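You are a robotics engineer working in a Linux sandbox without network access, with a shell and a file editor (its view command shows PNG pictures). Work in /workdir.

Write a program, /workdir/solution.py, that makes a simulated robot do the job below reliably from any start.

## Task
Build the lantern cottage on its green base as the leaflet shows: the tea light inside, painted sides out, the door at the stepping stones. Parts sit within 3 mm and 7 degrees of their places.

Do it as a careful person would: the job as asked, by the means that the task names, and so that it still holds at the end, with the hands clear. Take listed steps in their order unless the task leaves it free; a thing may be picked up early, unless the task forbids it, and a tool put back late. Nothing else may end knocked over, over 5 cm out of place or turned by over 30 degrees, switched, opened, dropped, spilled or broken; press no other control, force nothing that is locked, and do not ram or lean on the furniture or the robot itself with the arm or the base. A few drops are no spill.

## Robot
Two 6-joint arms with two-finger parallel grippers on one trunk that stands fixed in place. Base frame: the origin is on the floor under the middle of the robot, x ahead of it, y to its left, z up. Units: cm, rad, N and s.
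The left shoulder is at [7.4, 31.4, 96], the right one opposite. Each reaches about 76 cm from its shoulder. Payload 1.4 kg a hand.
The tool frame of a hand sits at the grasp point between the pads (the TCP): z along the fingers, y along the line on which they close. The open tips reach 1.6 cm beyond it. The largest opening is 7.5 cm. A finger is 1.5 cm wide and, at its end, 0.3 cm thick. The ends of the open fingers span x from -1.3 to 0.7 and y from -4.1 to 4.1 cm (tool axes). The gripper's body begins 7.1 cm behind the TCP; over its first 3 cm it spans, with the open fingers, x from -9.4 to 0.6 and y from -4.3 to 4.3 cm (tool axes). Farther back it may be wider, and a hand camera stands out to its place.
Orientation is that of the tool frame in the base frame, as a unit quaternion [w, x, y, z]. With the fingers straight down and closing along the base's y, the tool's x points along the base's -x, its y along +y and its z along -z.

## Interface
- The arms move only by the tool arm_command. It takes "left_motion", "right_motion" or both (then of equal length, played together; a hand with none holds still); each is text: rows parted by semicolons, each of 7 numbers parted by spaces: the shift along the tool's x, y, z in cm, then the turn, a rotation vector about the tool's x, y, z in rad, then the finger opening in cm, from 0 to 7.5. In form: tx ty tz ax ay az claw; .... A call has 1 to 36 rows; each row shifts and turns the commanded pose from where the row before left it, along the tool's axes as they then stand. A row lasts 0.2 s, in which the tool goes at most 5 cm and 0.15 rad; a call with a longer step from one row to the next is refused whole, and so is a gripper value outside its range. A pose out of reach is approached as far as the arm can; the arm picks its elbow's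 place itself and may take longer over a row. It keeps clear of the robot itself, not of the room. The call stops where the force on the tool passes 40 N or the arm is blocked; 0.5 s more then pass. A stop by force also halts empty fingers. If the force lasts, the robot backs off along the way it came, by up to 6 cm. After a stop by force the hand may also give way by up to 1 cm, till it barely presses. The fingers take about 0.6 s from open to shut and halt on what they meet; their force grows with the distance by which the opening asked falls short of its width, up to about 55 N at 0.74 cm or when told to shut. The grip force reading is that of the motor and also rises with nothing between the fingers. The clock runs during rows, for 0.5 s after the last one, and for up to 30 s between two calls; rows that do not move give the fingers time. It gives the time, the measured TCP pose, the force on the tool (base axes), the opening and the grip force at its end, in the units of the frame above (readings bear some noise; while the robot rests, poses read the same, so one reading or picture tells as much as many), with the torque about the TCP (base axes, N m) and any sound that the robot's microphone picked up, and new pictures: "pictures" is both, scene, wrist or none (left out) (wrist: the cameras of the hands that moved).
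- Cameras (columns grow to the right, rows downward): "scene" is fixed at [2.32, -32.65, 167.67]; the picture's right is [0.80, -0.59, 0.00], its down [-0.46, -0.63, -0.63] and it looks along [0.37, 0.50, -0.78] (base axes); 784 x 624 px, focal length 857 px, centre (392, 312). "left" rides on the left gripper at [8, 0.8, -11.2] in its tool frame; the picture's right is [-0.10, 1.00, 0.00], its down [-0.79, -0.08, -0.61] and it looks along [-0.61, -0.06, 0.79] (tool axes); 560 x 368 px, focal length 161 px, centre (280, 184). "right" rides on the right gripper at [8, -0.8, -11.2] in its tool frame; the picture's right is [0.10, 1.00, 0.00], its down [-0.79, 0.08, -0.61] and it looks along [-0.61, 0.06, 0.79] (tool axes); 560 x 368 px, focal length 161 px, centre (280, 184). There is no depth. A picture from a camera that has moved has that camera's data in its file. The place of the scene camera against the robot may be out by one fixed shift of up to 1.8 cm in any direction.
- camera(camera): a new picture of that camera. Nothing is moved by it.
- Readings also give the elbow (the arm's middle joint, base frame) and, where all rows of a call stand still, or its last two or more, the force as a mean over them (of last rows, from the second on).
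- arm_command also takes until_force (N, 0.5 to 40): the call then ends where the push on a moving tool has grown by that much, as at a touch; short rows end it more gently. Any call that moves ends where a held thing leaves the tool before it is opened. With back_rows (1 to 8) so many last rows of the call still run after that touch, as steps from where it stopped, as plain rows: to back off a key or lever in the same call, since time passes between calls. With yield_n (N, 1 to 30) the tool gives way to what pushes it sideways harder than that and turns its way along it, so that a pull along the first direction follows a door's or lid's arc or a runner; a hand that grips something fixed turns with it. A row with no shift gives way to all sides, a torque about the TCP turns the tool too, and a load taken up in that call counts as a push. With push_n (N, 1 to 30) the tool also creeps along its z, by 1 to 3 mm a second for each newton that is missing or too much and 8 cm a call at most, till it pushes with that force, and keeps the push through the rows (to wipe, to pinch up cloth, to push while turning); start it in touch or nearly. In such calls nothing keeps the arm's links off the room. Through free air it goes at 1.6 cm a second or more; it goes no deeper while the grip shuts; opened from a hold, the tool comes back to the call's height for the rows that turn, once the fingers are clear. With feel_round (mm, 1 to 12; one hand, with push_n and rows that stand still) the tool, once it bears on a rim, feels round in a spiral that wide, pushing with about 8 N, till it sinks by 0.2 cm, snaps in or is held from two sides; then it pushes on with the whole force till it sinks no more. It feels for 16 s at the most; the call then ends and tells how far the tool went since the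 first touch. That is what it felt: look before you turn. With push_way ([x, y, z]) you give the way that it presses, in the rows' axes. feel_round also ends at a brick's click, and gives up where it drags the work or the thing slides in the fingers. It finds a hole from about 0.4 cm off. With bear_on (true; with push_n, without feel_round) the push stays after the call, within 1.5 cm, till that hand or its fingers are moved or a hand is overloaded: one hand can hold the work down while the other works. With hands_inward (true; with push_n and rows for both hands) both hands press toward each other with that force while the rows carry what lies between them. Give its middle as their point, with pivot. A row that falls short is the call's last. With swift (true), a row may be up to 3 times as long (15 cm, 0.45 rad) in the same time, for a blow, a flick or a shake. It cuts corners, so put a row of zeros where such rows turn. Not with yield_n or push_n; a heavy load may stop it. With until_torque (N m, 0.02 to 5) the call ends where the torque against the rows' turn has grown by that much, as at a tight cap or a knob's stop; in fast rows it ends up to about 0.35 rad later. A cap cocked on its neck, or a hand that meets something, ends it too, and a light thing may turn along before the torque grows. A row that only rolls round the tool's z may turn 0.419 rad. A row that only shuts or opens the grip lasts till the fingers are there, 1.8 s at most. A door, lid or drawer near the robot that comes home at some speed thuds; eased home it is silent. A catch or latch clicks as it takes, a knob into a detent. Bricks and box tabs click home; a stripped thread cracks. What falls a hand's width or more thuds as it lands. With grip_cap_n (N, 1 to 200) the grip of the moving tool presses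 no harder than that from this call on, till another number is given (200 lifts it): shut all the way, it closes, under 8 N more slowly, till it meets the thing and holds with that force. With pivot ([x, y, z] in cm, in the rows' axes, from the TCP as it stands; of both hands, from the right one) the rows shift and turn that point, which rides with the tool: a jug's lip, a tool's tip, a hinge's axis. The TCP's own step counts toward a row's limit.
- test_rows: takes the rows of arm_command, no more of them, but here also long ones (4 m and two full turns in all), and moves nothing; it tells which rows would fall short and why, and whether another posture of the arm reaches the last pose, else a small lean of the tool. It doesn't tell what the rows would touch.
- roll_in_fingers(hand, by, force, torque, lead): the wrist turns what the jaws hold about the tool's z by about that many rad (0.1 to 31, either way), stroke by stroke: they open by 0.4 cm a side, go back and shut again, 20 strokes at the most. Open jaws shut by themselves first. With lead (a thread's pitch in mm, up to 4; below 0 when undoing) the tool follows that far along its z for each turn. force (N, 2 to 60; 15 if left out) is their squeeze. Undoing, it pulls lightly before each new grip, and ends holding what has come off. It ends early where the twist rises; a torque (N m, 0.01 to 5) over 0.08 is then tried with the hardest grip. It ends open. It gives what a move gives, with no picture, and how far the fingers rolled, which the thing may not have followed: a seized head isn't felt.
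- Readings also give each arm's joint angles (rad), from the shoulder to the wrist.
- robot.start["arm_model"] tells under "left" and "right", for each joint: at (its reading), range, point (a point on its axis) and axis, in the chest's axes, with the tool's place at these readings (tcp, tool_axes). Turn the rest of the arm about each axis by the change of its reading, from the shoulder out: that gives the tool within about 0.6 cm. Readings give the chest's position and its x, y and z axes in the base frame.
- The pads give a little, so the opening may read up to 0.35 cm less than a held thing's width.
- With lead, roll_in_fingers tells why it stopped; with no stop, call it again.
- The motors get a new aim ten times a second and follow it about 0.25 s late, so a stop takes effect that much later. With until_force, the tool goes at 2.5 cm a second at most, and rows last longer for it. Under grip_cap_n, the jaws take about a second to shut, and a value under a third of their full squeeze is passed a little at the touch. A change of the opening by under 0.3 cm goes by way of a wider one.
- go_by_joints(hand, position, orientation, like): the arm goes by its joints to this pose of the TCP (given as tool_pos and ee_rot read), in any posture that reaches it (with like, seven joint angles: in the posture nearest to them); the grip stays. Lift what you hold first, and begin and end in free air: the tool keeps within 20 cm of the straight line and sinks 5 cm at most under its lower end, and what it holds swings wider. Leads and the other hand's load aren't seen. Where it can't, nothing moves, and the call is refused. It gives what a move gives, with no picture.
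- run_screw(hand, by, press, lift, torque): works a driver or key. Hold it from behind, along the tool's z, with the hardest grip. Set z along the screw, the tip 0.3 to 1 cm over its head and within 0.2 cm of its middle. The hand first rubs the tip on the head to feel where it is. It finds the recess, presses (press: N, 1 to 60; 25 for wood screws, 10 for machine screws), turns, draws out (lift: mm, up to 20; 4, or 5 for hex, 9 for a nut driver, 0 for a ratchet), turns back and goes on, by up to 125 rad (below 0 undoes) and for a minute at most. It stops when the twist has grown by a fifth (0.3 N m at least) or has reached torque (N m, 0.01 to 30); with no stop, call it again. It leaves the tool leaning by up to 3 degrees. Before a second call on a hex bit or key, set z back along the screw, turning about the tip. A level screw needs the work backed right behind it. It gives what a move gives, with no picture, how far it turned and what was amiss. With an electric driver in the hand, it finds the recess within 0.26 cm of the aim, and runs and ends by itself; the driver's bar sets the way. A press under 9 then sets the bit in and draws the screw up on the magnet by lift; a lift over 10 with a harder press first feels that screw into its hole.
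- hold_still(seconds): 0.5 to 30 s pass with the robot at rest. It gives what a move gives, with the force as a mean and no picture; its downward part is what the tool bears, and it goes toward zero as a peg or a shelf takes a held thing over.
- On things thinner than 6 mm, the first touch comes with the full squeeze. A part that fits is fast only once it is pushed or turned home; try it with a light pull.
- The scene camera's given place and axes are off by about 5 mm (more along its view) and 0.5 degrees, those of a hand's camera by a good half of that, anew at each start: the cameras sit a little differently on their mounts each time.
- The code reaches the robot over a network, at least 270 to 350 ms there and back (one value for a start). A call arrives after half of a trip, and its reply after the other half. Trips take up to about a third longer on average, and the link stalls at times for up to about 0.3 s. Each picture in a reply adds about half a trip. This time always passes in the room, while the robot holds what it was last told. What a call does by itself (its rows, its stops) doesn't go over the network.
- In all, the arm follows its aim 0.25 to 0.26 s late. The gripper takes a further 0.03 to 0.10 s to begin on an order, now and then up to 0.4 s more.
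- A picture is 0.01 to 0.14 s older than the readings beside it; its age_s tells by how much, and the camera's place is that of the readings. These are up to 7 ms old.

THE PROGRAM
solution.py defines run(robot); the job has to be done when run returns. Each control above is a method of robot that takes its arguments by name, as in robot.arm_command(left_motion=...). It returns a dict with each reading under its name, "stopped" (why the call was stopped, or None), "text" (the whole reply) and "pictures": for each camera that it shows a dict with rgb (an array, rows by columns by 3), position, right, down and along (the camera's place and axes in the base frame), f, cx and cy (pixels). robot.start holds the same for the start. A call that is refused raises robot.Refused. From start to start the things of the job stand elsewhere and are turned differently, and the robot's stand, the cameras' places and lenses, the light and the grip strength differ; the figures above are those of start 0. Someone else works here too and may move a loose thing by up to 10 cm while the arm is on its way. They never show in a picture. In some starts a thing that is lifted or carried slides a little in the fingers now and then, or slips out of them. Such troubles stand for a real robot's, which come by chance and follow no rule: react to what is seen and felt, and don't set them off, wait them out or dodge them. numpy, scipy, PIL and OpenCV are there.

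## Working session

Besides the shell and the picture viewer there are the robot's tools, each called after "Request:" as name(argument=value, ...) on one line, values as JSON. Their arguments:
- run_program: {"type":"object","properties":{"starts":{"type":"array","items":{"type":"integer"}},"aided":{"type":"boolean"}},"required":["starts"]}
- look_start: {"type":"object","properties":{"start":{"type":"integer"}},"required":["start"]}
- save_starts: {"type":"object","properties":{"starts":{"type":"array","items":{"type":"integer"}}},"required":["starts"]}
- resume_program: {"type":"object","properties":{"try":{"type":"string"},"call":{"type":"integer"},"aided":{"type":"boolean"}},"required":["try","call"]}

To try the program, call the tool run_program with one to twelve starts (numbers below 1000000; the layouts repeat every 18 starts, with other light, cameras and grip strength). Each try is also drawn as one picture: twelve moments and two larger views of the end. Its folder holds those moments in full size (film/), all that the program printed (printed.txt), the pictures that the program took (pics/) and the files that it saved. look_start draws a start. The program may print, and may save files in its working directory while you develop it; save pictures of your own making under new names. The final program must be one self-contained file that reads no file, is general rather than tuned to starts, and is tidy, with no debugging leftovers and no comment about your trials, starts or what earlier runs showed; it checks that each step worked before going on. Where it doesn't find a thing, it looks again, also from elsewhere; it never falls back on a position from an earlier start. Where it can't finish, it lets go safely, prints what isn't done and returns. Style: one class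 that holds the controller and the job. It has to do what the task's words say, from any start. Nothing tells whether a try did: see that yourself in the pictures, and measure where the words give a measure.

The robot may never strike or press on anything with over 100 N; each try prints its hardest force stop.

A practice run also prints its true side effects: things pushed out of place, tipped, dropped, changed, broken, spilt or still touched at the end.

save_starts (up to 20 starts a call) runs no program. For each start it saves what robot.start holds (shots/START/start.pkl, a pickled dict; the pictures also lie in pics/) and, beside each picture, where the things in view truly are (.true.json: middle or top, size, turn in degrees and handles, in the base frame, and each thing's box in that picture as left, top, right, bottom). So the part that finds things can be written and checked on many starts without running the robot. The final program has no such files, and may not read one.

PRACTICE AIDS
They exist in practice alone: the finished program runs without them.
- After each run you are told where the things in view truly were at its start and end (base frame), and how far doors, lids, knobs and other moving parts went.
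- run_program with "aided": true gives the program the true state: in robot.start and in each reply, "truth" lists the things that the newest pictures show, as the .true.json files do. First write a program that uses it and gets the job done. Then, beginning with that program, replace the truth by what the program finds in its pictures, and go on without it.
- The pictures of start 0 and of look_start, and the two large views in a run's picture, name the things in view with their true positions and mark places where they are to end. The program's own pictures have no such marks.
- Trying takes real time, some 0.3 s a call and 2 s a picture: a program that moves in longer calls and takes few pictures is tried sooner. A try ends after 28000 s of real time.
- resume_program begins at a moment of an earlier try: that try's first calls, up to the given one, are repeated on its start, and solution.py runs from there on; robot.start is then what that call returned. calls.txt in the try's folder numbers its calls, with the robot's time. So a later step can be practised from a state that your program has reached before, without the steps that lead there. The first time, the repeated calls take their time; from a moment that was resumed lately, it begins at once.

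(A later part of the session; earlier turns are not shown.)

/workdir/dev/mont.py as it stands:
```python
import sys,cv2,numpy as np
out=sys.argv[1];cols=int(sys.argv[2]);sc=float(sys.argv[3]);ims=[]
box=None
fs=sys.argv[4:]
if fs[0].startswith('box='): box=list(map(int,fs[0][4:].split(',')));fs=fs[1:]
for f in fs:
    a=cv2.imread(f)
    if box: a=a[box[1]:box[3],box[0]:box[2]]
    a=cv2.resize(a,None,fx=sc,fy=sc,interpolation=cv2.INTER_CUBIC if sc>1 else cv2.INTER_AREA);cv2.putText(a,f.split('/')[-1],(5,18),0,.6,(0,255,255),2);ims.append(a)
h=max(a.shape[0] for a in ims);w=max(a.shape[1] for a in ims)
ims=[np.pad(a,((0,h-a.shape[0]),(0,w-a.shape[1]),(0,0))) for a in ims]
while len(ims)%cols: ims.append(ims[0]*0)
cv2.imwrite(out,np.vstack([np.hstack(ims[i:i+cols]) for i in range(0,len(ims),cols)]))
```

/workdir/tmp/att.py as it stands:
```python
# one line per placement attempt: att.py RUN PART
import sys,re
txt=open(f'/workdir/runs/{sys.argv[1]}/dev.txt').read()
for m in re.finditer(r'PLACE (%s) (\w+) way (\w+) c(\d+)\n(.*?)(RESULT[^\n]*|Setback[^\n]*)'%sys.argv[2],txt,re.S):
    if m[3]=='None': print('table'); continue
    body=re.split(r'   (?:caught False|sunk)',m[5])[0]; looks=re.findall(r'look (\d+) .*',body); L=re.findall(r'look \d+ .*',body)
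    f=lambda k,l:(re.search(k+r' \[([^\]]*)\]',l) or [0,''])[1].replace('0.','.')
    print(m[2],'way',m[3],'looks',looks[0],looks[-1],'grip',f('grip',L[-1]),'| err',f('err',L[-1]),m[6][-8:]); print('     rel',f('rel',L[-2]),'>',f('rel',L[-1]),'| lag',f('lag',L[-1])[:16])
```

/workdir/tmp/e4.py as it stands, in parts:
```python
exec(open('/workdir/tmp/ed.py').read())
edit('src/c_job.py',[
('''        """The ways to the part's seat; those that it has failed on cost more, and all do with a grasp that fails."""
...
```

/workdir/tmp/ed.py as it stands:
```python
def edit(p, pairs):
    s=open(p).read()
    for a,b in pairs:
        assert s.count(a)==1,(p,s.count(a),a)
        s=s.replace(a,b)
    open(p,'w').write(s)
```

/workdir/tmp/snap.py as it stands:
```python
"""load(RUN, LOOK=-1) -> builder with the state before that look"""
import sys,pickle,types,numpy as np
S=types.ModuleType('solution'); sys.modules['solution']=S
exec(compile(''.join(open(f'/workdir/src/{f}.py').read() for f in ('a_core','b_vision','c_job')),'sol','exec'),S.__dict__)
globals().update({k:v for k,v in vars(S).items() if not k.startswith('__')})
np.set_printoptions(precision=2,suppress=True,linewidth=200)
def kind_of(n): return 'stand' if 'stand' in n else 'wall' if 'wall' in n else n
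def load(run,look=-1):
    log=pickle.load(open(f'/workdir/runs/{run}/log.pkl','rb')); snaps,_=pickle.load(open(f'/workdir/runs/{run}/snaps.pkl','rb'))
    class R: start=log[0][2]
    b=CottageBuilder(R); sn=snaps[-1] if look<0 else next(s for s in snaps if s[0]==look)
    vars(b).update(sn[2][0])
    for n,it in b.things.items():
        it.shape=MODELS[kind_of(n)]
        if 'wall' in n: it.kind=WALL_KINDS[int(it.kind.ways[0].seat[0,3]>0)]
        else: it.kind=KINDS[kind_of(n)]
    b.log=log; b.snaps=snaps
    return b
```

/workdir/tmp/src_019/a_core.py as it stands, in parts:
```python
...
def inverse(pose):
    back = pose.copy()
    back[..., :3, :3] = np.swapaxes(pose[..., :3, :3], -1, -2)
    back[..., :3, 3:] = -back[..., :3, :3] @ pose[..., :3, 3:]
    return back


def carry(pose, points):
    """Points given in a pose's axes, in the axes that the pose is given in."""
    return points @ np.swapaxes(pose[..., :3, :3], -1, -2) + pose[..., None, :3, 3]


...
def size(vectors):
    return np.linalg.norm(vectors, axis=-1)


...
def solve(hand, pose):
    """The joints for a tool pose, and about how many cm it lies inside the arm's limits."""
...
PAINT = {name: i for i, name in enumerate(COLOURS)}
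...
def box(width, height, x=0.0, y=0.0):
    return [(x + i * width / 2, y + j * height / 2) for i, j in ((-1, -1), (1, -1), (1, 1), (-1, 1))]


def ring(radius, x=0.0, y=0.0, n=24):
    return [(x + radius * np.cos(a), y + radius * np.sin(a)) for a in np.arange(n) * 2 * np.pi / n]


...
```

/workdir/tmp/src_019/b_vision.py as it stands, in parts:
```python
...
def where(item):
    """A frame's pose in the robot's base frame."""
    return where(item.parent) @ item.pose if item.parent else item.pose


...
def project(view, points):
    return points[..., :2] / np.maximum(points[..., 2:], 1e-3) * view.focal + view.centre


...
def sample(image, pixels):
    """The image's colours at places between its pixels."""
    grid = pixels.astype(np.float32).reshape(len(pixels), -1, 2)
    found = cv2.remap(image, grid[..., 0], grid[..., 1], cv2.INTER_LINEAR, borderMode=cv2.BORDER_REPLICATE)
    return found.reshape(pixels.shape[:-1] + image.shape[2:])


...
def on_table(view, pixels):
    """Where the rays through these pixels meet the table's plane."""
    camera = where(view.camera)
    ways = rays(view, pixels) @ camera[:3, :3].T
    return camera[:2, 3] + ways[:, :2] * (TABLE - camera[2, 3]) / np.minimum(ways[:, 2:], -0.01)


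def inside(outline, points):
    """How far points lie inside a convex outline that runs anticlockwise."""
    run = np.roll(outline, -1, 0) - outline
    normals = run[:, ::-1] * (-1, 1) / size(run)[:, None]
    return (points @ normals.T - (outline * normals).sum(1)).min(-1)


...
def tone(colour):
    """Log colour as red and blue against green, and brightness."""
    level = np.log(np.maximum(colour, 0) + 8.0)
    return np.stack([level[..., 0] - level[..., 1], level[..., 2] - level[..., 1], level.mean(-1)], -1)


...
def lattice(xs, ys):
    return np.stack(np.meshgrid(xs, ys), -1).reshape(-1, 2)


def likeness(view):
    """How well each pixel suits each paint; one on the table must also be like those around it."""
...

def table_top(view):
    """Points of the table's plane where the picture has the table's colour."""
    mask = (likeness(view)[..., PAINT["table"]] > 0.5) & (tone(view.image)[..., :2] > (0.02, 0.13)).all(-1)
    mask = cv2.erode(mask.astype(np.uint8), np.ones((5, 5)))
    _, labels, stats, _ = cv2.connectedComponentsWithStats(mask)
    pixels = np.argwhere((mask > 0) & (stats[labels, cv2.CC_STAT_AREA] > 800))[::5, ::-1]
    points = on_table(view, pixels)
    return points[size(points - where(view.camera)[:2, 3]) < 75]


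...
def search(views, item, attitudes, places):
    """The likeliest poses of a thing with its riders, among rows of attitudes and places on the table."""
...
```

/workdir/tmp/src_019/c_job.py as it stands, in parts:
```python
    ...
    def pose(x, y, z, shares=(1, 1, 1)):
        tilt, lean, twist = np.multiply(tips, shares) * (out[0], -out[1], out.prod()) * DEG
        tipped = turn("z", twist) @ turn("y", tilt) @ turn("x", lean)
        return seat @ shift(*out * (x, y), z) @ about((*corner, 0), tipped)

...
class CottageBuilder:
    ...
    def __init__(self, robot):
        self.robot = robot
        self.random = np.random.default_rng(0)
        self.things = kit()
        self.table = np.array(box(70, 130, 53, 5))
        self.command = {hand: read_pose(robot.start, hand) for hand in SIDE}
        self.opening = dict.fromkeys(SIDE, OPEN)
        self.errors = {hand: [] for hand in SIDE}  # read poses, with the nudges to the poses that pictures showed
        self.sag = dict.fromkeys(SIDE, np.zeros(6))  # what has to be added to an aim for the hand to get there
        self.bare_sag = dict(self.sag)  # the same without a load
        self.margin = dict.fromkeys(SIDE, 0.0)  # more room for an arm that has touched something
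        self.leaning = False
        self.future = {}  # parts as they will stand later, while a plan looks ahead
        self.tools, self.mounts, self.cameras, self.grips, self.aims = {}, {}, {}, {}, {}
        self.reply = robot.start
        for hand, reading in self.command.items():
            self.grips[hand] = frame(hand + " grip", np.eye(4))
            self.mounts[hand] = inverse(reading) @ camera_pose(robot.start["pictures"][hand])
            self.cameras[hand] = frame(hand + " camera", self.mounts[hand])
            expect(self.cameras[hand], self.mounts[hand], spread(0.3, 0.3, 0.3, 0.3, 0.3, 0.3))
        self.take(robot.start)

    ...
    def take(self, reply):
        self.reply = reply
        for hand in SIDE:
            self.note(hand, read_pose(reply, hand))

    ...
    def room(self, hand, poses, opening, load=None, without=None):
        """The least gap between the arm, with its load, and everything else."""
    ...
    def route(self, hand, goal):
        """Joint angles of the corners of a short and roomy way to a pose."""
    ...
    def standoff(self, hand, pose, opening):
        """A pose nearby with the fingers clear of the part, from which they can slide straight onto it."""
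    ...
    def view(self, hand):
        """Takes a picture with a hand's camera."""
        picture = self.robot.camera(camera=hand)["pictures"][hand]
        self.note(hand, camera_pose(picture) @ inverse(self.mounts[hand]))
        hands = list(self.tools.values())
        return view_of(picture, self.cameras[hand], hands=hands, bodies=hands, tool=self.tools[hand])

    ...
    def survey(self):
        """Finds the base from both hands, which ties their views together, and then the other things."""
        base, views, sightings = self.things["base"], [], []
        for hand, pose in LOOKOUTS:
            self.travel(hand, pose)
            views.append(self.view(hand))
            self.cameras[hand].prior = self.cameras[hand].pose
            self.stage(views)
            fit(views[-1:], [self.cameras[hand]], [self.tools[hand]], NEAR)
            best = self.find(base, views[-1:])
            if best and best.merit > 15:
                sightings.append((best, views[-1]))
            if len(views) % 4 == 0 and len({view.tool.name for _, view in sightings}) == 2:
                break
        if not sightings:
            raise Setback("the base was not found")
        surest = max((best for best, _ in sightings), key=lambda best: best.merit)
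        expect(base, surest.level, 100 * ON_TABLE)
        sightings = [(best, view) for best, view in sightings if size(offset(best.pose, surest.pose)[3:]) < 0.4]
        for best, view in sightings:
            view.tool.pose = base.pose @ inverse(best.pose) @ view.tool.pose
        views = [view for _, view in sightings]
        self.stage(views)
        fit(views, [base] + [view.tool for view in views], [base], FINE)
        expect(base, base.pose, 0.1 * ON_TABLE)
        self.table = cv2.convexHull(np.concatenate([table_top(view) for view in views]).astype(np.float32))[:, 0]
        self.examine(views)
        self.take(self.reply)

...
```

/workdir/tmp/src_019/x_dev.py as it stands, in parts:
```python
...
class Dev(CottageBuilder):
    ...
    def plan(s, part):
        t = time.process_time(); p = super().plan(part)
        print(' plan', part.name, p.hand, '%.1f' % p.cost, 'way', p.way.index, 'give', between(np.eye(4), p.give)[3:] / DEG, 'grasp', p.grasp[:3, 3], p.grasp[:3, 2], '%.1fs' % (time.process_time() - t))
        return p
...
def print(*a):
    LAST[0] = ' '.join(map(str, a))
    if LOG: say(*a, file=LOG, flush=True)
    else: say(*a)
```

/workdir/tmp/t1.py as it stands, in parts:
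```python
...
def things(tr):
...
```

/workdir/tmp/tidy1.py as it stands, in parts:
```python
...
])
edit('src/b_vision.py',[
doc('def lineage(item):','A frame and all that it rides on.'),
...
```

```bash
cd /workdir; cat > tmp/sv.py <<'EOF'
"""replay the survey of logged runs"""
import sys; sys.path.insert(0,'/workdir/tmp')
from snap import *
import snap
class Replay(CottageBuilder):
    def travel(s,hand,goal,opening=None):
        while s.log[s.i+1][0]!='camera': s.i+=1; s.take(s.log[s.i][2])
def survey(log):
    class R:
        start=log[0][2]
        def camera(r,camera):
            b.i+=1; assert camera in b.log[b.i][2]['pictures']; return b.log[b.i][2]
    b=Replay(R()); b.log=log; b.i=0; b.views=[]
    ex=b.examine
    def examine(views,*a,**k):
        b.views=views
        if b.full: return ex(views,*a,**k)
    b.examine=examine; b.full=False
    b.survey(); return b
if __name__=='__main__':
    L=pickle.load(open('/workdir/tmp/surveys.pkl','rb')); out={}
    for k in sorted(L)[int(sys.argv[1])::2]:
        b=survey(L[k]); out[k]=(b.views,b.things['base'],b.table)
        for v in b.views: v.likeness=None; v.image=v.image.astype(np.uint8)
    pickle.dump(out,open(f'/workdir/tmp/sv{sys.argv[1]}.pkl','wb'))
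EOF
python tmp/sv.py 0 & python tmp/sv.py 1; wait; cat > tmp/sv2.py <<'EOF'
import sys; sys.path.insert(0,'/workdir/tmp')
from snap import *
D={}
for i in (0,1): D.update(pickle.load(open(f'/workdir/tmp/sv{i}.pkl','rb')))
for k,(views,base,tab) in D.items():
    for v in views: v.image=v.image.astype(np.float32)
if __name__=='__main__':
  for k in sorted(D):
    views,base,tab=D[k]; s=''
    for v in views:
        pts=carry(where(base),np.array([(x,y,0) for x,y in ring(13,2,-1,60)]))
        px=project(v,carry(inverse(where(v.camera)),pts)); px=px[((px>0)&(px<v.limits-1)).all(1)]
        t=np.median(tone(sample(v.image,px[:,None]))[:,0],0); s+=' %s %.2f %.2f %.1f |'%(v.tool.name[0],*t)
    print(k,s)
EOF
python tmp/sv2.py | cut -c1-110
```

```text
11  l 0.07 0.19 4.5 | l 0.09 0.16 4.2 | r 0.09 0.17 4.4 | r 0.09 0.13 4.1 |
13  l 0.10 0.17 4.6 | l 0.11 0.17 4.6 | r 0.09 0.20 4.3 |
17  l 0.16 0.16 4.6 | l 0.14 0.15 4.7 | l 0.16 0.18 4.7 | r 0.14 0.22 4.4 |
26  l 0.11 0.19 4.3 | l 0.12 0.18 4.4 | r 0.08 0.21 4.2 | r 0.10 0.21 4.1 |
28  l 0.02 0.21 4.6 | l 0.03 0.22 4.6 | r 0.11 0.22 4.5 | r 0.11 0.22 4.5 |
29  l 0.05 0.20 4.4 | l 0.05 0.17 4.3 | r 0.07 0.21 4.3 | r 0.08 0.16 4.1 |
30  l 0.07 0.21 4.4 | r 0.09 0.24 4.4 | r 0.09 0.24 4.5 |
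31  l 0.05 0.17 4.5 | l 0.06 0.18 4.6 | r 0.10 0.21 4.5 |
32  l 0.05 0.17 4.5 | l 0.06 0.18 4.5 | r 0.10 0.21 4.4 | r 0.11 0.23 4.4 |
33  l 0.06 0.15 4.7 | l 0.07 0.17 4.7 | r 0.11 0.22 4.4 |
34  l 0.04 0.19 4.4 | l 0.05 0.20 4.4 | r 0.12 0.21 4.4 | r 0.12 0.21 4.4 |
35  l 0.06 0.21 4.6 | l 0.05 0.20 4.7 | l 0.07 0.23 4.6 | r 0.06 0.24 4.5 | r 0.06 0.25 4.4 |
36  l 0.06 0.19 4.5 | r 0.11 0.23 4.1 | r 0.11 0.24 4.2 |
37  l 0.02 0.19 4.4 | l 0.03 0.20 4.5 | r 0.06 0.24 4.5 | r 0.07 0.24 4.5 |
38  l 0.08 0.19 4.6 | l 0.10 0.19 4.6 | r 0.11 0.22 4.5 | r 0.11 0.23 4.4 |
39  l -0.02 0.22 4.4 | l -0.00 0.22 4.5 | r 0.09 0.22 4.4 | r 0.09 0.23 4.4 |
40  l 0.05 0.18 4.4 | l 0.06 0.20 4.4 | r 0.09 0.11 4.2 | r 0.09 0.26 4.3 |
41  l 0.07 0.19 4.5 | l 0.08 0.20 4.4 | r 0.06 0.20 4.3 | r 0.07 0.20 4.3 |
42  l 0.05 0.19 4.4 | l 0.07 0.21 4.4 | r 0.10 0.18 4.4 | r 0.10 0.23 4.3 |
44  l 0.05 0.22 4.2 | l 0.06 0.22 4.3 | r 0.06 0.21 4.3 | r 0.07 0.22 4.3 |
45  l 0.05 0.20 4.4 | l 0.07 0.21 4.6 | r 0.08 0.21 4.3 | r 0.08 0.21 4.4 |
46  l 0.06 0.12 4.6 | l 0.07 0.12 4.7 | r 0.12 0.21 4.4 | r 0.11 0.21 4.4 |
47  l 0.07 0.19 4.4 | l 0.07 0.19 4.2 | r 0.11 0.16 4.1 | r 0.09 0.12 4.0 |
48  l 0.07 0.22 4.5 | r 0.05 0.26 4.4 | r 0.05 0.26 4.5 |
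49  l 0.11 0.17 4.6 | l 0.11 0.18 4.6 | r 0.07 0.22 4.5 | r 0.08 0.22 4.7 |
50  l 0.04 0.24 4.4 | l 0.05 0.24 4.4 | r 0.09 0.21 4.6 | r 0.10 0.24 4.6 |
51  l 0.03 0.20 4.7 | l 0.05 0.21 4.8 | r 0.09 0.24 4.6 |
52  l -0.03 0.21 4.5 | l -0.01 0.21 4.4 | r 0.06 0.24 4.4 | r 0.07 0.24 4.4 |
53  l 0.09 0.22 4.5 | r 0.12 0.22 4.4 |
54  l 0.09 0.21 4.4 | r 0.14 0.21 4.3 | r 0.14 0.23 4.3 |
55  l 0.01 0.22 4.3 | l 0.02 0.23 4.4 | r 0.09 0.21 4.2 | r 0.10 0.21 4.3 |
56  l 0.06 0.19 4.5 | l 0.08 0.19 4.5 | r 0.07 0.23 4.4 | r 0.07 0.23 4.4 |
57  l 0.09 0.16 4.6 | l 0.11 0.18 4.6 | r 0.10 0.20 4.4 | r 0.10 0.21 4.3 |
58  l 0.03 0.18 4.4 | l 0.03 0.21 4.5 | r 0.05 0.12 4.2 | r 0.06 0.25 4.3 |
59  l 0.11 0.17 4.5 | l 0.12 0.18 4.4 | r 0.08 0.20 4.2 | r 0.10 0.22 4.2 |
60  l 0.04 0.16 4.4 | l 0.06 0.18 4.4 | r 0.11 0.15 4.3 | r 0.12 0.20 4.3 |
61  l 0.05 0.18 4.5 | l 0.07 0.18 4.5 | r 0.02 0.26 4.4 | r 0.03 0.24 4.3 |
62  l 0.06 0.19 4.3 | l 0.08 0.19 4.3 | r 0.09 0.21 4.3 | r 0.10 0.22 4.4 |
63  r 0.01 0.26 4.3 | r 0.01 0.26 4.4 | l 0.02 0.22 4.8 | l 0.03 0.24 4.6 | r 0.01 0.25 4.6 | r 0.01 0.25 4.5 
64  l 0.05 0.20 4.5 | l 0.06 0.22 4.5 | r 0.07 0.27 4.4 | r 0.07 0.27 4.4 |
65  l 0.11 0.17 4.5 | l 0.11 0.14 4.3 | r 0.10 0.14 4.5 | r 0.09 0.07 4.4 |
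66  l 0.08 0.19 4.4 | r 0.08 0.23 4.4 | r 0.08 0.23 4.4 |
67  l 0.07 0.18 4.6 | l 0.07 0.18 4.6 | r 0.10 0.16 4.3 | r 0.12 0.19 4.4 |
```

```bash
cd /workdir; cat > tmp/sv3.py <<'EOF'
import sys; sys.path.insert(0,'/workdir/tmp')
from sv2 import *
TAB={0:(31,-28,92,69),1:(31,-41,90,53),2:(26,-33,86,63),3:(31,-48,91,48),4:(31,-38,90,57),5:(26,-27,86,65),6:(31,-38,91,59),7:(25,-42,82,54),8:(26,-32,86,64),9:(31,-43,92,54),10:(26,-43,86,53),11:(21,-28,80,66),12:(26,-33,86,63),13:(26,-33,86,63),14:(31,-36,92,61),15:(27,-48,85,46),16:(26,-37,87,59),17:(31,-28,92,68)}
def table_top2(view, spot):
    pixels = lattice(*map(range, view.limits))
    points = on_table(view, pixels).reshape(*view.image.shape[:2], 2)
    tones, near = tone(cv2.GaussianBlur(view.image, (0, 0), 1.5)), size(points - spot) < 22
    own = np.median(tones[near & (likeness(view)[..., PAINT["table"]] > 0.4)], 0)
    mask = (np.abs(tones - own) < TOL).all(-1) & (size(points - where(view.camera)[:2, 3]) < 75)
    labels = cv2.connectedComponents(cv2.erode(mask.astype(np.uint8), np.ones((5, 5))))[1]
    counts = np.bincount(labels[near], minlength=labels.max() + 1)
    return points[(labels > 0) & (counts[labels] > 300)]
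for TOL in eval(sys.argv[1]):
  E=[]
  for k in sorted(D):
    views,base,tab=D[k]; x0,y0,x1,y1=TAB[k%18]
    P=np.concatenate([table_top2(v,where(base)[:2,3]) for v in views]); 
    e=np.r_[P.min(0)-(x0,y0),P.max(0)-(x1,y1)]; E.append(e)
    if np.abs(e).max()>3.5: print(k,e.round(0).astype(int),np.r_[tab.min(0)-(x0,y0),tab.max(0)-(x1,y1)].round(0).astype(int),end=' | ')
  E=np.array(E); print('\n',TOL,'mean',E.mean(0),'min',E.min(0),'max',E.max(0))
EOF
python tmp/sv3.py "[(0.06,0.07,0.6),(0.06,0.09,0.7)]"
```

```text
41 [0 0 2 4] [0 0 2 4] | 59 [0 0 2 4] [ 0  0  2 -1] | 
 (0.06, 0.07, 0.6) mean [0.09 0.23 1.3  0.8 ] min [-1.11 -1.5  -2.5  -2.23] max [0.95 0.94 3.25 4.2 ]
41 [0 0 2 4] [0 0 2 4] | 47 [0 0 4 3] [0 0 2 2] | 59 [0 0 2 4] [ 0  0  2 -1] | 61 [ 1 -1  4 -1] [ 1  1  4 -1] | 
 (0.06, 0.09, 0.7) mean [0.07 0.14 1.8  0.88] min [-1.11 -1.57  0.09 -2.19] max [0.95 0.72 4.32 4.2 ]
```

```bash
cd /workdir; cat > tmp/e5.py <<'EOF'
exec(open('/workdir/tmp/ed.py').read())
edit('src/b_vision.py',[
('''def inside(outline, points):
    """How far points lie inside a convex outline that runs anticlockwise."""
    run = np.roll(outline, -1, 0) - outline
    normals = run[:, ::-1] * (-1, 1) / size(run)[:, None]
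    return (points @ normals.T - (outline * normals).sum(1)).min(-1)
''','''def inside(corners, points):
    """How far points lie inside the rectangle between these corners."""
    return np.minimum(points - corners.min(0), corners.max(0) - points).min(-1)
'''),
('''def table_top(view):
    """Points of the table's plane where the picture has the table's colour."""
    mask = (likeness(view)[..., PAINT["table"]] > 0.5) & (tone(view.image)[..., :2] > (0.02, 0.13)).all(-1)
    mask = cv2.erode(mask.astype(np.uint8), np.ones((5, 5)))
    _, labels, stats, _ = cv2.connectedComponentsWithStats(mask)
    pixels = np.argwhere((mask > 0) & (stats[labels, cv2.CC_STAT_AREA] > 800))[::5, ::-1]
    points = on_table(view, pixels)
    return points[size(points - where(view.camera)[:2, 3]) < 75]
''','''def table_top(view, spot):
    """Points of the table's plane as far as the picture has the colour that the table has around a spot."""
    points = on_table(view, lattice(*map(range, view.limits))).reshape(*view.image.shape[:2], 2)
    tones, near = tone(cv2.GaussianBlur(view.image, (0, 0), 1.5)), size(points - spot) < 22
    own = np.median(tones[near & (likeness(view)[..., PAINT["table"]] > 0.4)], 0)
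    alike = (np.abs(tones - own) < (0.06, 0.08, 0.6)).all(-1) & (size(points - where(view.camera)[:2, 3]) < 75)
    count, patches = cv2.connectedComponents(cv2.erode(alike.astype(np.uint8), np.ones((5, 5))))
    return points[(patches > 0) & (np.bincount(patches[near], minlength=count)[patches] > 300)]
'''),
])
edit('src/c_job.py',[
('''        self.table = np.array(box(70, 130, 53, 5))
''','''        self.table = np.array([(18.0, -60.0), (88.0, 70.0)])  # two of its corners, generous until it is seen
'''),
('''        self.table = cv2.convexHull(np.concatenate([table_top(view) for view in views]).astype(np.float32))[:, 0]
''','''        top = np.concatenate([table_top(view, base.pose[:2, 3]) for view in views])
        self.table = np.array([top.min(0), top.max(0)])
'''),
])
EOF
python tmp/e5.py; grep -n "Setback\|PICK\|PLACE \|RESULT\|SLID\|TURN\|caught\|sunk" runs/019_start52/dev.txt | cut -c1-120 | head -32; echo; grep -B6 -A3 "no free way" runs/019_start52/dev.txt | cut -c1-220
```

```text
13:PICK tea light left c10
21:PLACE tea light left way 7 c20
26:   caught True looks 1
28:   sunk False
31:RESULT tea light held
34:PLACE tea light left way 2 c35
39:   caught True looks 1
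41:   sunk True
44:RESULT tea light seated
47:PICK window gable right c50
57:PLACE window gable right way 7 c64
59:   SLID [0.00 0.00 0.04 0.00 -1.69 0.00]
66:   caught True looks 3
68:   sunk False
71:RESULT window gable held
74:PLACE window gable right way 3 c84
79:   caught True looks 1
81:   sunk True
84:RESULT window gable seated
90:PICK first wall right c98
91:Setback: no free way for the right hand.
97:PICK first wall right c100
98:Setback: no free way for the right hand.
104:PICK first wall right c102
112:PLACE first wall right way 0 c111
120:   caught False looks 4
121:   SLID [0.07 0.00 0.21 0.00 -4.61 0.00]
123:RESULT first wall held
126:PLACE first wall right way 3 c129
131:   caught True looks 1
133:   sunk True
136:RESULT first wall seated

   TRUTH ([49.1, 11.2, 80.5], 157.0, 0, [75.2, 85.8])
 plan first wall right 0.5 way 0 give [0. 0. 0.] grasp [0.  0.  4.9] [-0.64  0.   -0.77] 0.3s
 plan second wall left 1.8 way 4 give [0. 0. 0.] grasp [0.  0.  4.9] [-0.17  0.   -0.98] 0.2s
 plan first wall right 6.0 way None give [0. 0. 0.] grasp [0.  0.  4.9] [-0.17  0.   -0.98] 1.2s
 plan second wall left 0.0 way 0 give [0. 0. 0.] grasp [0.  0.  4.9] [ 0.17  0.   -0.98] 0.3s
PICK first wall right c98
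Setback: no free way for the right hand.
  look 42 c100 t207 surp [0.08 -0.13 -0.04 -0.07 -0.01 -0.19] lag [0.17 -0.13 -0.11 0.11 0.20 -0.19]   0.3s
 plan first wall right 0.9 way 0 give [0. 0. 0.] grasp [1.2 0.  4.9] [-0.5   0.   -0.87] 0.3s
 plan second wall left 1.8 way 4 give [0. 0. 0.] grasp [0.  0.  4.9] [-0.17  0.   -0.98] 0.2s
 plan first wall right 6.5 way None give [0. 0. 0.] grasp [0.  0.  4.9] [-0.34  0.   -0.94] 1.1s
 plan second wall left 0.0 way 0 give [0. 0. 0.] grasp [0.  0.  4.9] [ 0.17  0.   -0.98] 0.2s
PICK first wall right c100
Setback: no free way for the right hand.
  look 43 c102 t214 surp [0.01 -0.03 0.04 0.08 0.02 -0.13] lag [-0.14 -0.02 -0.32 -0.28 0.27 -0.00]   0.4s
 plan first wall right 1.3 way 0 give [0. 0. 0.] grasp [0.  0.  4.9] [-0.64  0.   -0.77] 0.3s
 plan second wall left 1.9 way 4 give [0. 0. 0.] grasp [0.  0.  4.9] [-0.17  0.   -0.98] 0.2s
```

```bash
cd /workdir; python tmp/att.py 019_start59 "door gable" | cut -c1-250; cat tmp/v.py
```

```text
left way 2 looks 49 54 grip .03 -.01 -.22 -.02 -.06 -.10 | err -.11 -.11 .05 .02 ble held
     rel .06 .10 .60 9.22 4.04 -.59 > .18 -.25 .74 -.20 .57 .40 | lag -.14 .07 -.84 .6
table
right way 0 looks 65 70 grip .30 .03 .03 .07 .67 .34 | err .04 .04 .22 -.15 ble held
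     rel -.07 .15 .48 8.54 -3.81 .63 > .11 -.32 .79 -1.02 -.80 -.22 | lag .01 -.10 -1.20 -
right way 0 looks 72 76 grip .29 .03 .03 .09 .74 .29 | err .06 -.03 .17 -.14 ble held
     rel -.07 .14 .51 8.79 -3.89 .81 > .06 -.46 .79 -.80 -.93 -.38 | lag -.18 -.10 -1.22 
right way 1 looks 78 82 grip .30 .03 .03 .09 .69 .28 | err .05 .05 .18 -.13 ble held
     rel -.07 .19 .49 9.13 -3.98 .41 > .17 -.26 .76 3.86 -.61 -.17 | lag -.14 -.01 -1.05 
table
left way 2 looks 93 98 grip .41 -.01 .04 -.04 .46 -.10 | err -.00 .03 .11 -.07 e seated
     rel .04 .13 .66 8.89 3.86 -.89 > -.01 -.02 .27 -.06 .78 -.17 | lag .23 .17 -.43 .79
# compact view of dev.txt: v.py RUN FROM TO [fields]   fields: s(urp) g(rip) r(el) l(ag) v(isible) t(ruth) p(lan)
import sys,re
run,a,b=sys.argv[1],int(sys.argv[2]),int(sys.argv[3]); F=sys.argv[4] if len(sys.argv)>4 else 'rt'
n=0
def sh(m,k=1): return '['+' '.join(('%.2f'%float(x)).replace('0.','.',1) if i<3 and abs(float(x))<1 else '%.1f'%float(x) for i,x in enumerate(m.split()))+']'
for l in open(f'/workdir/runs/{run}/dev.txt'):
    l=l.rstrip()
    m=re.match(r'  look (\d+) c(\d+) t(\d+) (.*)',l)
    if m: n=int(m[1])
    if not a<=n<=b: continue
    l=l.replace("window gable","WG").replace("door gable","DG").replace("first wall","W1").replace("second wall","W2").replace("tea light","TL")
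    if m:
        rest=re.match(r'  look (\d+) c(\d+) t(\d+) (.*)',l)[4]; o=f' {n} c{m[2]}'
        for k in ('surp','grip','err','rel','lag'):
            mm=re.search(k+r' \[([^\]]*)\]',rest)
            if mm:
                rest=rest.replace(mm[0],'')
                if k[0] in F: o+=' '+k[0]+sh(mm[1])
        rest=re.sub(r' *[\d.]+s$','',rest).strip()
        if 'v' in F: o+=' '+rest.replace(' 0.',' .')
        elif 'LOST' in rest: o+=' '+rest[rest.index('LOST'):]
        if 'L' not in F and len(o)>12: print(o)
    elif 'TRUTH' in l:
        if 't' in F: print('  T',re.sub(r'[\[\],]','',l[9:]).replace('.0 ',' '))
    elif l.startswith(' plan'):
        if 'p' in F: print(l)
    else: print(l[:170])
```

```bash
cd /workdir; python tmp/v.py 019_start59 49 54 rlt;  python tmp/v.py 019_start59 65 70 rlt; python tmp/v.py 019_start59 93 98 rlt; python dev/mont.py tmp/m.png 3 0.9 box=330,150,790,520 runs/019_start59/look0{52,53,54,68,69,70}.jpg
```

```text
 49 c115 r[-.30 -2.1 4.2 7.7 2.8 -0.4] l[-.26 -.15 -.07 -0.9 0.5 0.2]
 50 c117 r[-.49 -.56 1.1 10.5 2.9 0.1] l[-.14 -.09 .41 -0.2 0.3 -0.3]
 51 c119 r[-.63 -.81 1.8 10.5 3.3 -0.2] l[-.02 -.11 -.01 -0.2 -0.1 -0.1]
 52 c121 r[-.63 -.52 .94 10.4 3.6 -0.5] l[.08 -.06 .43 0.2 -0.2 0.2]
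 53 c123 r[.06 .10 .60 9.2 4.0 -0.6] l[-.12 .34 -.28 0.4 0.8 0.1]
   caught True looks 1
 54 c126 r[.18 -.25 .74 -0.2 0.6 0.4] l[-.14 .07 -.84 0.6 0.5 -0.1]
   sunk False
  T (50.6 11.7 81.3 91 0 76 86.6)
 65 c152 r[-.74 -1.2 3.1 11.3 -3.0 -1.1] l[.06 -.02 .94 0.7 -1.0 0.6]
 66 c154 r[-.77 -1.2 1.4 10.1 -3.2 0.1] l[-.19 -.11 .54 0.3 -0.3 0.3]
 67 c156 r[-.78 -1.2 1.6 9.9 -3.3 0.1] l[-.23 .05 .36 0.2 0.1 0.3]
 68 c158 r[-.63 -.56 1.4 10.3 -3.5 0.4] l[.13 -.13 .00 0.1 -0.2 -0.2]
 69 c160 r[-.07 .15 .48 8.5 -3.8 0.6] l[-.13 -.20 -.24 -0.4 1.5 0.1]
   caught True looks 1
 70 c163 r[.11 -.32 .79 -1.0 -0.8 -0.2] l[.01 -.10 -1.2 -0.7 1.1 -0.0]
   sunk False
  T (50.7 11.2 81.4 91 1 76 86.8)
 93 c217 r[-.99 -1.3 3.0 9.8 2.8 -0.2] l[-.02 .08 .06 -0.4 0.4 -0.2]
 94 c219 r[-.61 -1.1 1.8 9.8 3.3 -0.1] l[.02 -.05 .17 -0.5 0.4 0.1]
 95 c221 r[-.67 -.50 1.3 9.8 3.8 -0.3] l[.10 .06 .03 0.2 0.1 -0.1]
 96 c223 r[.19 .11 .77 8.9 3.4 -1.0] l[-.12 .27 -.45 0.2 1.0 0.4]
 97 c225 r[.04 .13 .66 8.9 3.9 -0.9] l[-.11 .34 -.64 0.5 1.1 0.3]
   caught True looks 2
 98 c228 r[-.01 -.02 .27 -0.1 0.8 -0.2] l[.23 .17 -.43 0.8 -0.0 0.3]
   sunk True
  T (50.4 11.7 80.8 90 1 75.5 86.2)
```

View /workdir/tmp/m.png

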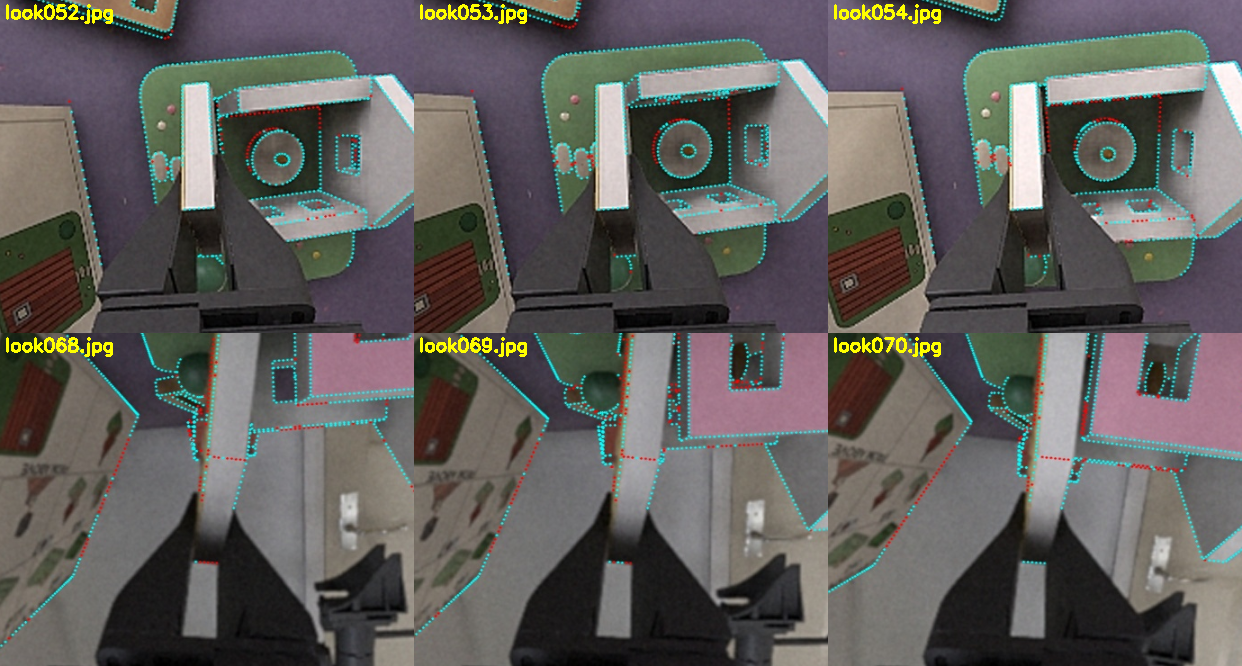

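```bash
cd /workdir; cat tmp/tt.py; python tmp/tt.py 019_start59 119 127 door wall; python tmp/tt.py 019_start59 158 164 door wall; python tmp/tt.py 019_start59 221 229 door wall
```

```text
# tt.py RUN FROMCALL TOCALL key...
import sys,pickle
log=pickle.load(open(f'/workdir/runs/{sys.argv[1]}/log.pkl','rb'))
for i in range(int(sys.argv[2]),int(sys.argv[3])+1):
    nm,kw,r=log[i]
    if nm=='camera':
        print(i,' | '.join('%s %s y%s t%s z%s'%(t['name'].split()[-1],t['centre'],t.get('yaw'),t.get('tilt'),t.get('foot_top_z')) for t in r.get('truth') or [] if any(k in t['name'] for k in sys.argv[4:])).replace(',',''))
    else:
        h='left' if 'left_motion' in kw else 'right'
        print(i,h[0],len(kw.get(h+'_motion','').split(';')),'rows',r[h+'_tool_pos'],'w',r[h+'_gripper_width'],'F',r[h+'_wrist_force'],r['stopped'] or '')
119 gable [52.2 11.2 82.5] y90.0 t12 z[77.0 88.1] | wall [45.9 7.6 78.2] y1.0 t0 z[75.2 81.3] | wall [45.9 15.3 78.2] y-179.0 t0 z[75.2 81.3]
120 l 2 rows [52.66, 11.7, 84.11] w 1.15 F [1.5, 0.1, -1.7] 
121 gable [51.9 11.2 81.7] y90.0 t12 z[76.2 87.3] | wall [45.9 7.6 78.2] y1.0 t0 z[75.2 81.3] | wall [45.9 15.3 78.2] y-179.0 t0 z[75.2 81.3]
122 l 15 rows [51.74, 12.5, 83.69] w 1.15 F [-2.0, -0.6, -1.0] 
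123 gable [51.1 11.9 81.4] y90.0 t11 z[75.8 87.0] | wall [45.9 7.6 78.2] y1.0 t0 z[75.2 81.3] | wall [45.8 15.3 78.2] y-179.0 t0 z[75.2 81.3]
124 l 13 rows [50.57, 12.28, 83.33] w 1.15 F [1.8, 0.9, 0.1] 
125 l 3 rows [50.82, 11.95, 83.26] w 1.15 F [-1.6, -0.2, 0.9] 
126 gable [50.6 11.7 81.3] y91.0 t0 z[76.0 86.6] | wall [45.9 7.6 78.2] y1.0 t0 z[75.2 81.3] | wall [45.8 15.4 78.2] y-179.0 t0 z[75.2 81.3]
127 l 4 rows [50.87, 12.07, 83.56] w 1.15 F [0.0, -0.7, -1.3] 
158 gable [51.9 11.7 82.3] y91.0 t11 z[76.6 87.9] | wall [45.9 7.6 78.2] y1.0 t0 z[75.2 81.3] | wall [45.8 15.4 78.2] y-179.0 t0 z[75.2 81.3] | lever [8.9 72.2 102.1] yNone tNone zNone
159 r 16 rows [50.75, 11.73, 86.88] w 1.15 F [1.2, 2.1, -0.6] 
160 gable [51.0 11.1 81.3] y91.0 t10 z[75.7 87.0] | wall [45.9 7.6 78.2] y1.0 t0 z[75.2 81.3] | wall [45.8 15.3 78.2] y-179.0 t0 z[75.2 81.3] | lever [8.9 72.2 102.1] yNone tNone zNone
161 r 12 rows [49.3, 12.1, 87.17] w 1.15 F [2.6, 1.0, 1.1] 
162 r 3 rows [49.49, 12.4, 87.03] w 1.15 F [-1.0, -1.1, 0.0] 
163 gable [50.7 11.2 81.4] y91.0 t1 z[76.0 86.8] | wall [45.9 7.6 78.2] y1.0 t0 z[75.2 81.3] | wall [45.8 15.3 78.2] y-179.0 t0 z[75.2 81.3] | lever [8.9 72.2 102.1] yNone tNone zNone
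164 r 6 rows [49.39, 12.41, 87.29] w 1.15 F [2.7, 0.9, -0.7] 
221 gable [51.8 11.2 82.1] y90.0 t11 z[76.5 87.7] | wall [45.9 7.6 78.2] y1.0 t0 z[75.2 81.3] | wall [45.8 15.3 78.2] y-179.0 t0 z[75.2 81.3]
222 l 15 rows [51.93, 12.57, 84.48] w 1.15 F [0.7, -1.1, -0.6] 
223 gable [51.1 12.1 81.6] y90.0 t10 z[76.0 87.2] | wall [45.9 7.7 78.2] y1.0 t0 z[75.2 81.3] | wall [45.8 15.3 78.2] y-179.0 t0 z[75.2 81.3]
224 l 2 rows [51.91, 12.48, 84.38] w 1.15 F [0.3, -0.6, 0.4] 
225 gable [51.1 12.0 81.5] y90.0 t10 z[75.9 87.1] | wall [45.9 7.6 78.2] y1.0 t0 z[75.2 81.3] | wall [45.8 15.3 78.2] y-179.0 t0 z[75.2 81.3]
226 l 13 rows [50.53, 11.99, 83.94] w 1.15 F [1.2, -1.0, -0.6] 
227 l 3 rows [50.66, 11.81, 83.46] w 1.15 F [-1.1, -0.1, -0.3] 
228 gable [50.4 11.7 80.8] y90.0 t1 z[75.5 86.2] | wall [45.9 7.7 78.2] y1.0 t0 z[75.2 81.3] | wall [45.8 15.3 78.2] y-179.0 t0 z[75.2 81.3]
229 l 1 rows [50.84, 11.77, 83.47] w 4.15 F [-4.0, 0.1, 0.8] 
```

```bash
cd /workdir; cat > tmp/dg.py <<'EOF'
import re,glob,sys
key=sys.argv[1]; rows=[]
for d in sorted(glob.glob('/workdir/runs/%s_*'%sys.argv[2])):
    txt=open(d+'/dev.txt').read()
    for m in re.finditer(r'PLACE (%s) (\w+) way (\d+).*?RESULT'%key,txt,re.S):
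        L=m[0].split('\n'); rel=[re.search(r'rel \[([^\]]*)\]',l) for l in L]
        i=next((i for i,l in enumerate(L) if 'caught' in l),None)
        if i is None: continue
        before=[r for r in rel[:i] if r][-1][1].split(); ok='caught True' in L[i]
        after=[r for r in rel[i:] if r]; res='x' if not ok else 'ok' if 'sunk True' in m[0] else 'HIGH'
        rows.append((float(before[1]),d[-11:].replace('start',''),m[2][0],m[3],before[:3],after[0][1].split()[:4] if after and ok else '',res))
from collections import Counter
print(Counter(r[-1] for r in rows))
for r in sorted(rows):
    if r[-1]!='ok' or len(sys.argv)>3: print(r[1],r[2],r[3],' '.join(r[4]),'>',' '.join(r[5]),r[6])
print('ok y:',' '.join('%.2f'%r[0] for r in sorted(rows) if r[-1]=='ok'))
EOF
python tmp/dg.py "door gable" "01[5-9]"; for k in "window gable" "\w+ wall" "tea light" chimney; do python tmp/dg.py "$k" "01[5-9]" | head -1; done
```

```text
Counter({'ok': 46, 'HIGH': 6, 'x': 2})
019_56 l 0 -0.22 0.03 0.73 >  x
019_59 l 2 0.06 0.10 0.60 > 0.18 -0.25 0.74 -0.20 HIGH
019_59 r 0 -0.07 0.14 0.51 > 0.06 -0.46 0.79 -0.80 HIGH
019_59 r 0 -0.07 0.15 0.48 > 0.11 -0.32 0.79 -1.02 HIGH
015_35 l 3 0.01 0.16 0.53 > 0.34 -0.00 0.76 -0.28 HIGH
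019_59 r 1 -0.07 0.19 0.49 > 0.17 -0.26 0.76 3.86 HIGH
015_33 l 0 0.62 0.21 0.81 >  x
015_33 l 3 0.03 0.21 0.54 > 0.01 -0.53 0.84 -0.99 HIGH
ok y: -0.02 -0.01 -0.01 0.00 0.02 0.03 0.03 0.04 0.06 0.07 0.07 0.07 0.07 0.08 0.08 0.10 0.10 0.10 0.10 0.11 0.11 0.11 0.11 0.12 0.12 0.12 0.12 0.13 0.13 0.13 0.14 0.14 0.14 0.14 0.14 0.14 0.15 0.15 0.16 0.17 0.17 0.18 0.18 0.19 0.22 0.31
Counter({'ok': 46, 'HIGH': 9, 'x': 6})
Counter({'ok': 92, 'x': 19, 'HIGH': 2})
Counter({'ok': 103, 'HIGH': 50, 'x': 1})
Counter({'ok': 44, 'x': 5, 'HIGH': 3})
```

```bash
cd /workdir; cat > tmp/nf.py <<'EOF'
import sys; sys.path.insert(0,'/workdir/tmp')
from snap import *
b=load('019_start52',42); 
for L in (41,42,43):
    b=load('019_start52',L); h='right'
    print(L,b.tools[h].pose[:3,3],b.opening,b.margin,'room',b.room(h,b.tools[h].pose,b.opening[h]), 'room at 4.5',b.room(h,b.tools[h].pose,4.5), solve(h,b.tools[h].pose)[1])
    part=b.things['first wall']; p=b.plan(part); g=b.standoff(h,where(part)@p.give@p.grasp,4.5); print('  goal room',b.room(h,g,4.5))
    b.opening[h]=4.5; ok=0
    for i in range(5):
        try: b.route(h,g); ok+=1
        except Setback: pass
    print('  routes',ok)
EOF
python tmp/nf.py; python tmp/v.py 019_start52 39 45 sv
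```

```text
41 [48.7  10.62 81.73] {'left': 5.3, 'right': 4.2} {'left': 0.0, 'right': 0.0} room 0.6338456062988113 room at 4.5 0.7835099151704213 1.471131969670381
  goal room 2.6403929998408815
  routes 2
42 [48.47 10.8  81.82] {'left': 5.3, 'right': 4.5} {'left': 0.0, 'right': 0.0} room 0.8230055167966036 room at 4.5 0.8230055167966036 1.511842952942871
  goal room 2.6415449487183125
  routes 2
43 [48.68 10.69 88.11] {'left': 5.3, 'right': 4.5} {'left': 0.0, 'right': 0.0} room 1.697778620930184 room at 4.5 1.697778620930184 0.5388392822587562
  goal room 2.6361787925023004
  routes 5
 39 c92 s[-.07 .01 -.02 -0.0 -0.1 -0.0] WG 102 .75
   caught True looks 1
 40 c95 s[.06 -.13 .00 0.0 0.0 -0.2] WG 83 .75
   sunk True
 41 c98 s[-.07 .05 -.02 0.0 0.0 0.1] 
RESULT WG seated
PICK W1 right c98
Setback: no free way for the right hand.
 42 c100 s[.08 -.13 -.04 -0.1 -0.0 -0.2] 
PICK W1 right c100
Setback: no free way for the right hand.
 43 c102 s[.01 -.03 .04 0.1 0.0 -0.1] 
PICK W1 right c102
 44 c104 s[-.19 .25 .05 -0.2 -0.1 0.2] 
 45 c106 s[.00 -.12 .06 -0.0 -0.1 -0.3] 
```

```bash
cd /workdir; grep -n "slipped\|missed\|not where" runs/019_start{56,65,61,67}/dev.txt | cut -c1-100; for r in 56 65 61 67; do echo == $r; awk '/  look/{n=$2} /Setback/{print n}' runs/019_start$r/dev.txt; done
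```

```text
runs/019_start56/dev.txt:151:Setback: the roof slipped out of the fingers.
runs/019_start65/dev.txt:40:Setback: the fingers missed the window gable.
runs/019_start61/dev.txt:16:Setback: the tea light is not where it was.
runs/019_start61/dev.txt:144:Setback: the base is not where it was.
runs/019_start67/dev.txt:16:Setback: the tea light is not where it was.
== 56
70
== 65
18
== 61
5
68
== 67
5
```

```bash
cd /workdir; python tmp/v.py 019_start56 68 76 gt | cut -c1-150; echo; python tmp/v.py 019_start65 15 22 slt| cut -c1-150; echo; python tmp/v.py 019_start61 66 71 svt| cut -c1-150; echo; python tmp/v.py 019_start67 5 40 Lp | grep -v "caught\|sunk" | cut -c1-110
```

```text
   fresh [0.00 0.00 0.03 0.00 -0.18 0.00]
 70 c164 g[-.02 .01 -.08 0.3 -0.1 -0.1]
   width 1.36
PLACE roof left way 0 c164
   STOPPED stopped in row 9 (left hand): the held thing left the tool; the commanded pose is now the measured one
Setback: the roof slipped out of the fingers.
   find roof (13,) {} merit 73 at [39.14 45.89 74.23] moved [2.22 -5.07 0.23 0.50 -0.01 1.08]
PICK roof left c168
   fresh [0.09 0.00 0.01 0.00 -0.10 0.00]
 75 c177 g[.02 -.00 -.01 -0.0 -0.4 -0.0]
   width 1.36
PLACE roof left way 2 c177
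 76 c179 g[.01 .01 -.00 -0.1 -0.3 -0.0]

 15 c36 s[-.02 -.06 -.01 0.1 0.1 -0.0] l[-.14 -.03 -.10 0.1 0.3 -0.1]
RESULT TL seated
  T (49.2 19.9 77 -48 0 75.2 78.9)
PICK WG left c36
 16 c39 s[-.18 .28 -.39 0.9 0.2 0.1] l[.09 .05 .06 -0.0 -0.0 -0.1]
 17 c41 s[.09 .10 -.00 0.0 -0.1 -0.2] l[-2.2 -.12 -2.4 1.3 5.0 -1.3] LOST WG
 18 c43 s[.02 .10 .03 0.0 -0.1 0.3] l[-2.8 -.05 -2.7 1.0 6.3 -0.5] LOST WG
   AIM FAILED
Setback: the fingers missed the WG.
 19 c45 s[-.13 -.16 -.04 -0.2 0.1 0.0] l[.71 .05 .82 -1.7 -1.8 1.1] LOST WG
 20 c48 s[-.05 .12 -.34 -0.5 -0.0 0.0] l[-.05 -.01 .04 0.1 -0.1 0.1]
PICK WG right c48
   TURNED WG [0.01 -0.24 -0.07 -8.62 -3.54 -1.61] False
 21 c50 s[-.14 -.35 .04 -0.3 0.2 0.2] l[-.46 .11 -.19 -0.1 1.0 0.0]
 22 c52 s[.06 -.18 -.09 -0.1 -0.1 -0.3] l[.22 -.04 .05 0.1 -0.4 -0.2]

 66 c155 s[.08 .04 .02 -0.1 0.2 0.0] base 161 .61, leaflet 23 .47, DG 71 .43
   find base (13,) {} none
 67 c157 s[-.08 -.03 .04 -0.2 0.4 -0.2] leaflet 23 .48, WG's stand 84 .33, DG 84 .39 LOST base
   find WG's stand (13,) {} none
 68 c159 s[.02 .00 -.03 0.1 0.1 -0.0] leaflet 23 .51, DG 88 .33 LOST base WG's stand
Setback: the base is not where it was.
 69 c161 s[-.03 -.00 -.03 0.1 -0.1 -0.2] leaflet 23 .46, DG 69 .58
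PLACE DG left way 0 c161
 70 c163 s[.05 .08 -.06 0.1 -0.1 0.2] leaflet 23 .48, DG 89 .51
 71 c165 s[.02 -.02 -.03 0.1 -0.1 0.0] leaflet 22 .48, DG 89 .53

Setback: the TL is not where it was.
 plan TL left 3.7 way 0 give [0. 0. 0.] grasp [ 0.25 -0.43  2.57] [-0.25  0.43 -0.87] 0.2s
PICK TL left c13
   fresh [-0.02 0.00 -0.09 0.00 0.12 0.00]
   width 3.63
 plan TL left 8.6 way None give [0. 0. 0.] grasp [ 0.27 -0.49  2.35] [-0.25  0.44 -0.86] 1.4s
PLACE TL left way None c24
RESULT TL table
 plan TL left 3.5 way 9 give [0. 0. 0.] grasp [ 0.32 -0.12  2.64] [-0.32  0.12 -0.94] 0.3s
PICK TL left c35
   fresh [-0.05 0.00 0.02 0.00 0.12 0.00]
   width 3.59
 plan TL left 8.6 way None give [0. 0. 0.] grasp [ 0.46 -0.18  2.39] [-0.32  0.12 -0.94] 1.6s
PLACE TL left way None c44
RESULT TL table
 plan TL left 3.3 way 11 give [0. 0. 0.] grasp [ 0.06 -0.34  2.64] [-0.06  0.34 -0.94] 0.2s
PICK TL left c55
   fresh [-0.14 0.00 0.05 0.00 -0.05 0.00]
   width 3.59
 plan TL left 4.5 way 11 give [0. 0. 0.] grasp [ 0.05 -0.31  2.45] [-0.06  0.34 -0.94] 0.0s
PLACE TL left way 11 c64
RESULT TL seated
 plan WG right 11.3 way None give [10.  0.  0.] grasp [0.  0.  7.2] [-0.64  0.   -0.77] 0.9s
PICK WG right c78
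   fresh [-0.16 0.00 0.00 0.00 0.30 0.00]
   width 1.17
 plan WG right 8.2 way None give [0. 0. 0.] grasp [0.08 0.01 6.69] [-0.64 -0.   -0.77] 0.5s
PLACE WG right way None c88
   SLID [0.24 0.00 0.29 0.00 -4.05 0.00]
```

```bash
cd /workdir; python tmp/tt.py 019_start65 37 48 window | cut -c1-150; grep -n "plan window" runs/019_start65/dev.txt | head -2; python dev/mont.py tmp/m.png 2 0.7 runs/019_start65/look01{6,7,8,9}.jpg
```

```text
37 l 36 rows [51.16, 0.87, 88.12] w 4.99 F [1.9, -1.3, 0.1] 
38 l 3 rows [51.22, -0.43, 88.42] w 4.99 F [0.9, -0.3, -0.3] 
39 gable [52.9 -3.1 80.0] y-106.0 t0 z[74.7 85.3]
40 l 9 rows [54.01, -3.13, 85.24] w 5.02 F [-2.4, 4.4, 3.6] 
41 gable [54.2 -3.9 79.9] y-107.0 t19 z[74.6 85.1]
42 l 14 rows [54.44, -3.77, 84.83] w 5.02 F [-2.8, 5.4, 3.2] 
43 gable [54.3 -4.5 79.7] y-109.0 t24 z[74.6 84.8]
44 l 11 rows [52.79, -1.0, 90.49] w 4.99 F [-0.9, 0.0, -1.3] 
45 gable [54.2 -4.4 79.8] y-109.0 t22 z[74.6 84.9]
46 l 27 rows [25.52, 35.99, 97.85] w 4.99 F [0.9, 0.5, 0.2] 
47 r 20 rows [36.21, -2.03, 95.66] w 7.51 F [-1.4, -1.6, -0.6] 
48 gable [54.2 -4.4 79.8] y-109.0 t22 z[74.6 84.9]
34: plan window gable left 6.2 way 3 give [10.  0.  0.] grasp [0.  0.  7.2] [ 0.34  0.   -0.94] 0.1s
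43: plan window gable right 7.1 way None give [0. 0. 0.] grasp [0.  0.  7.2] [-0.77  0.   -0.64] 1.2s
```

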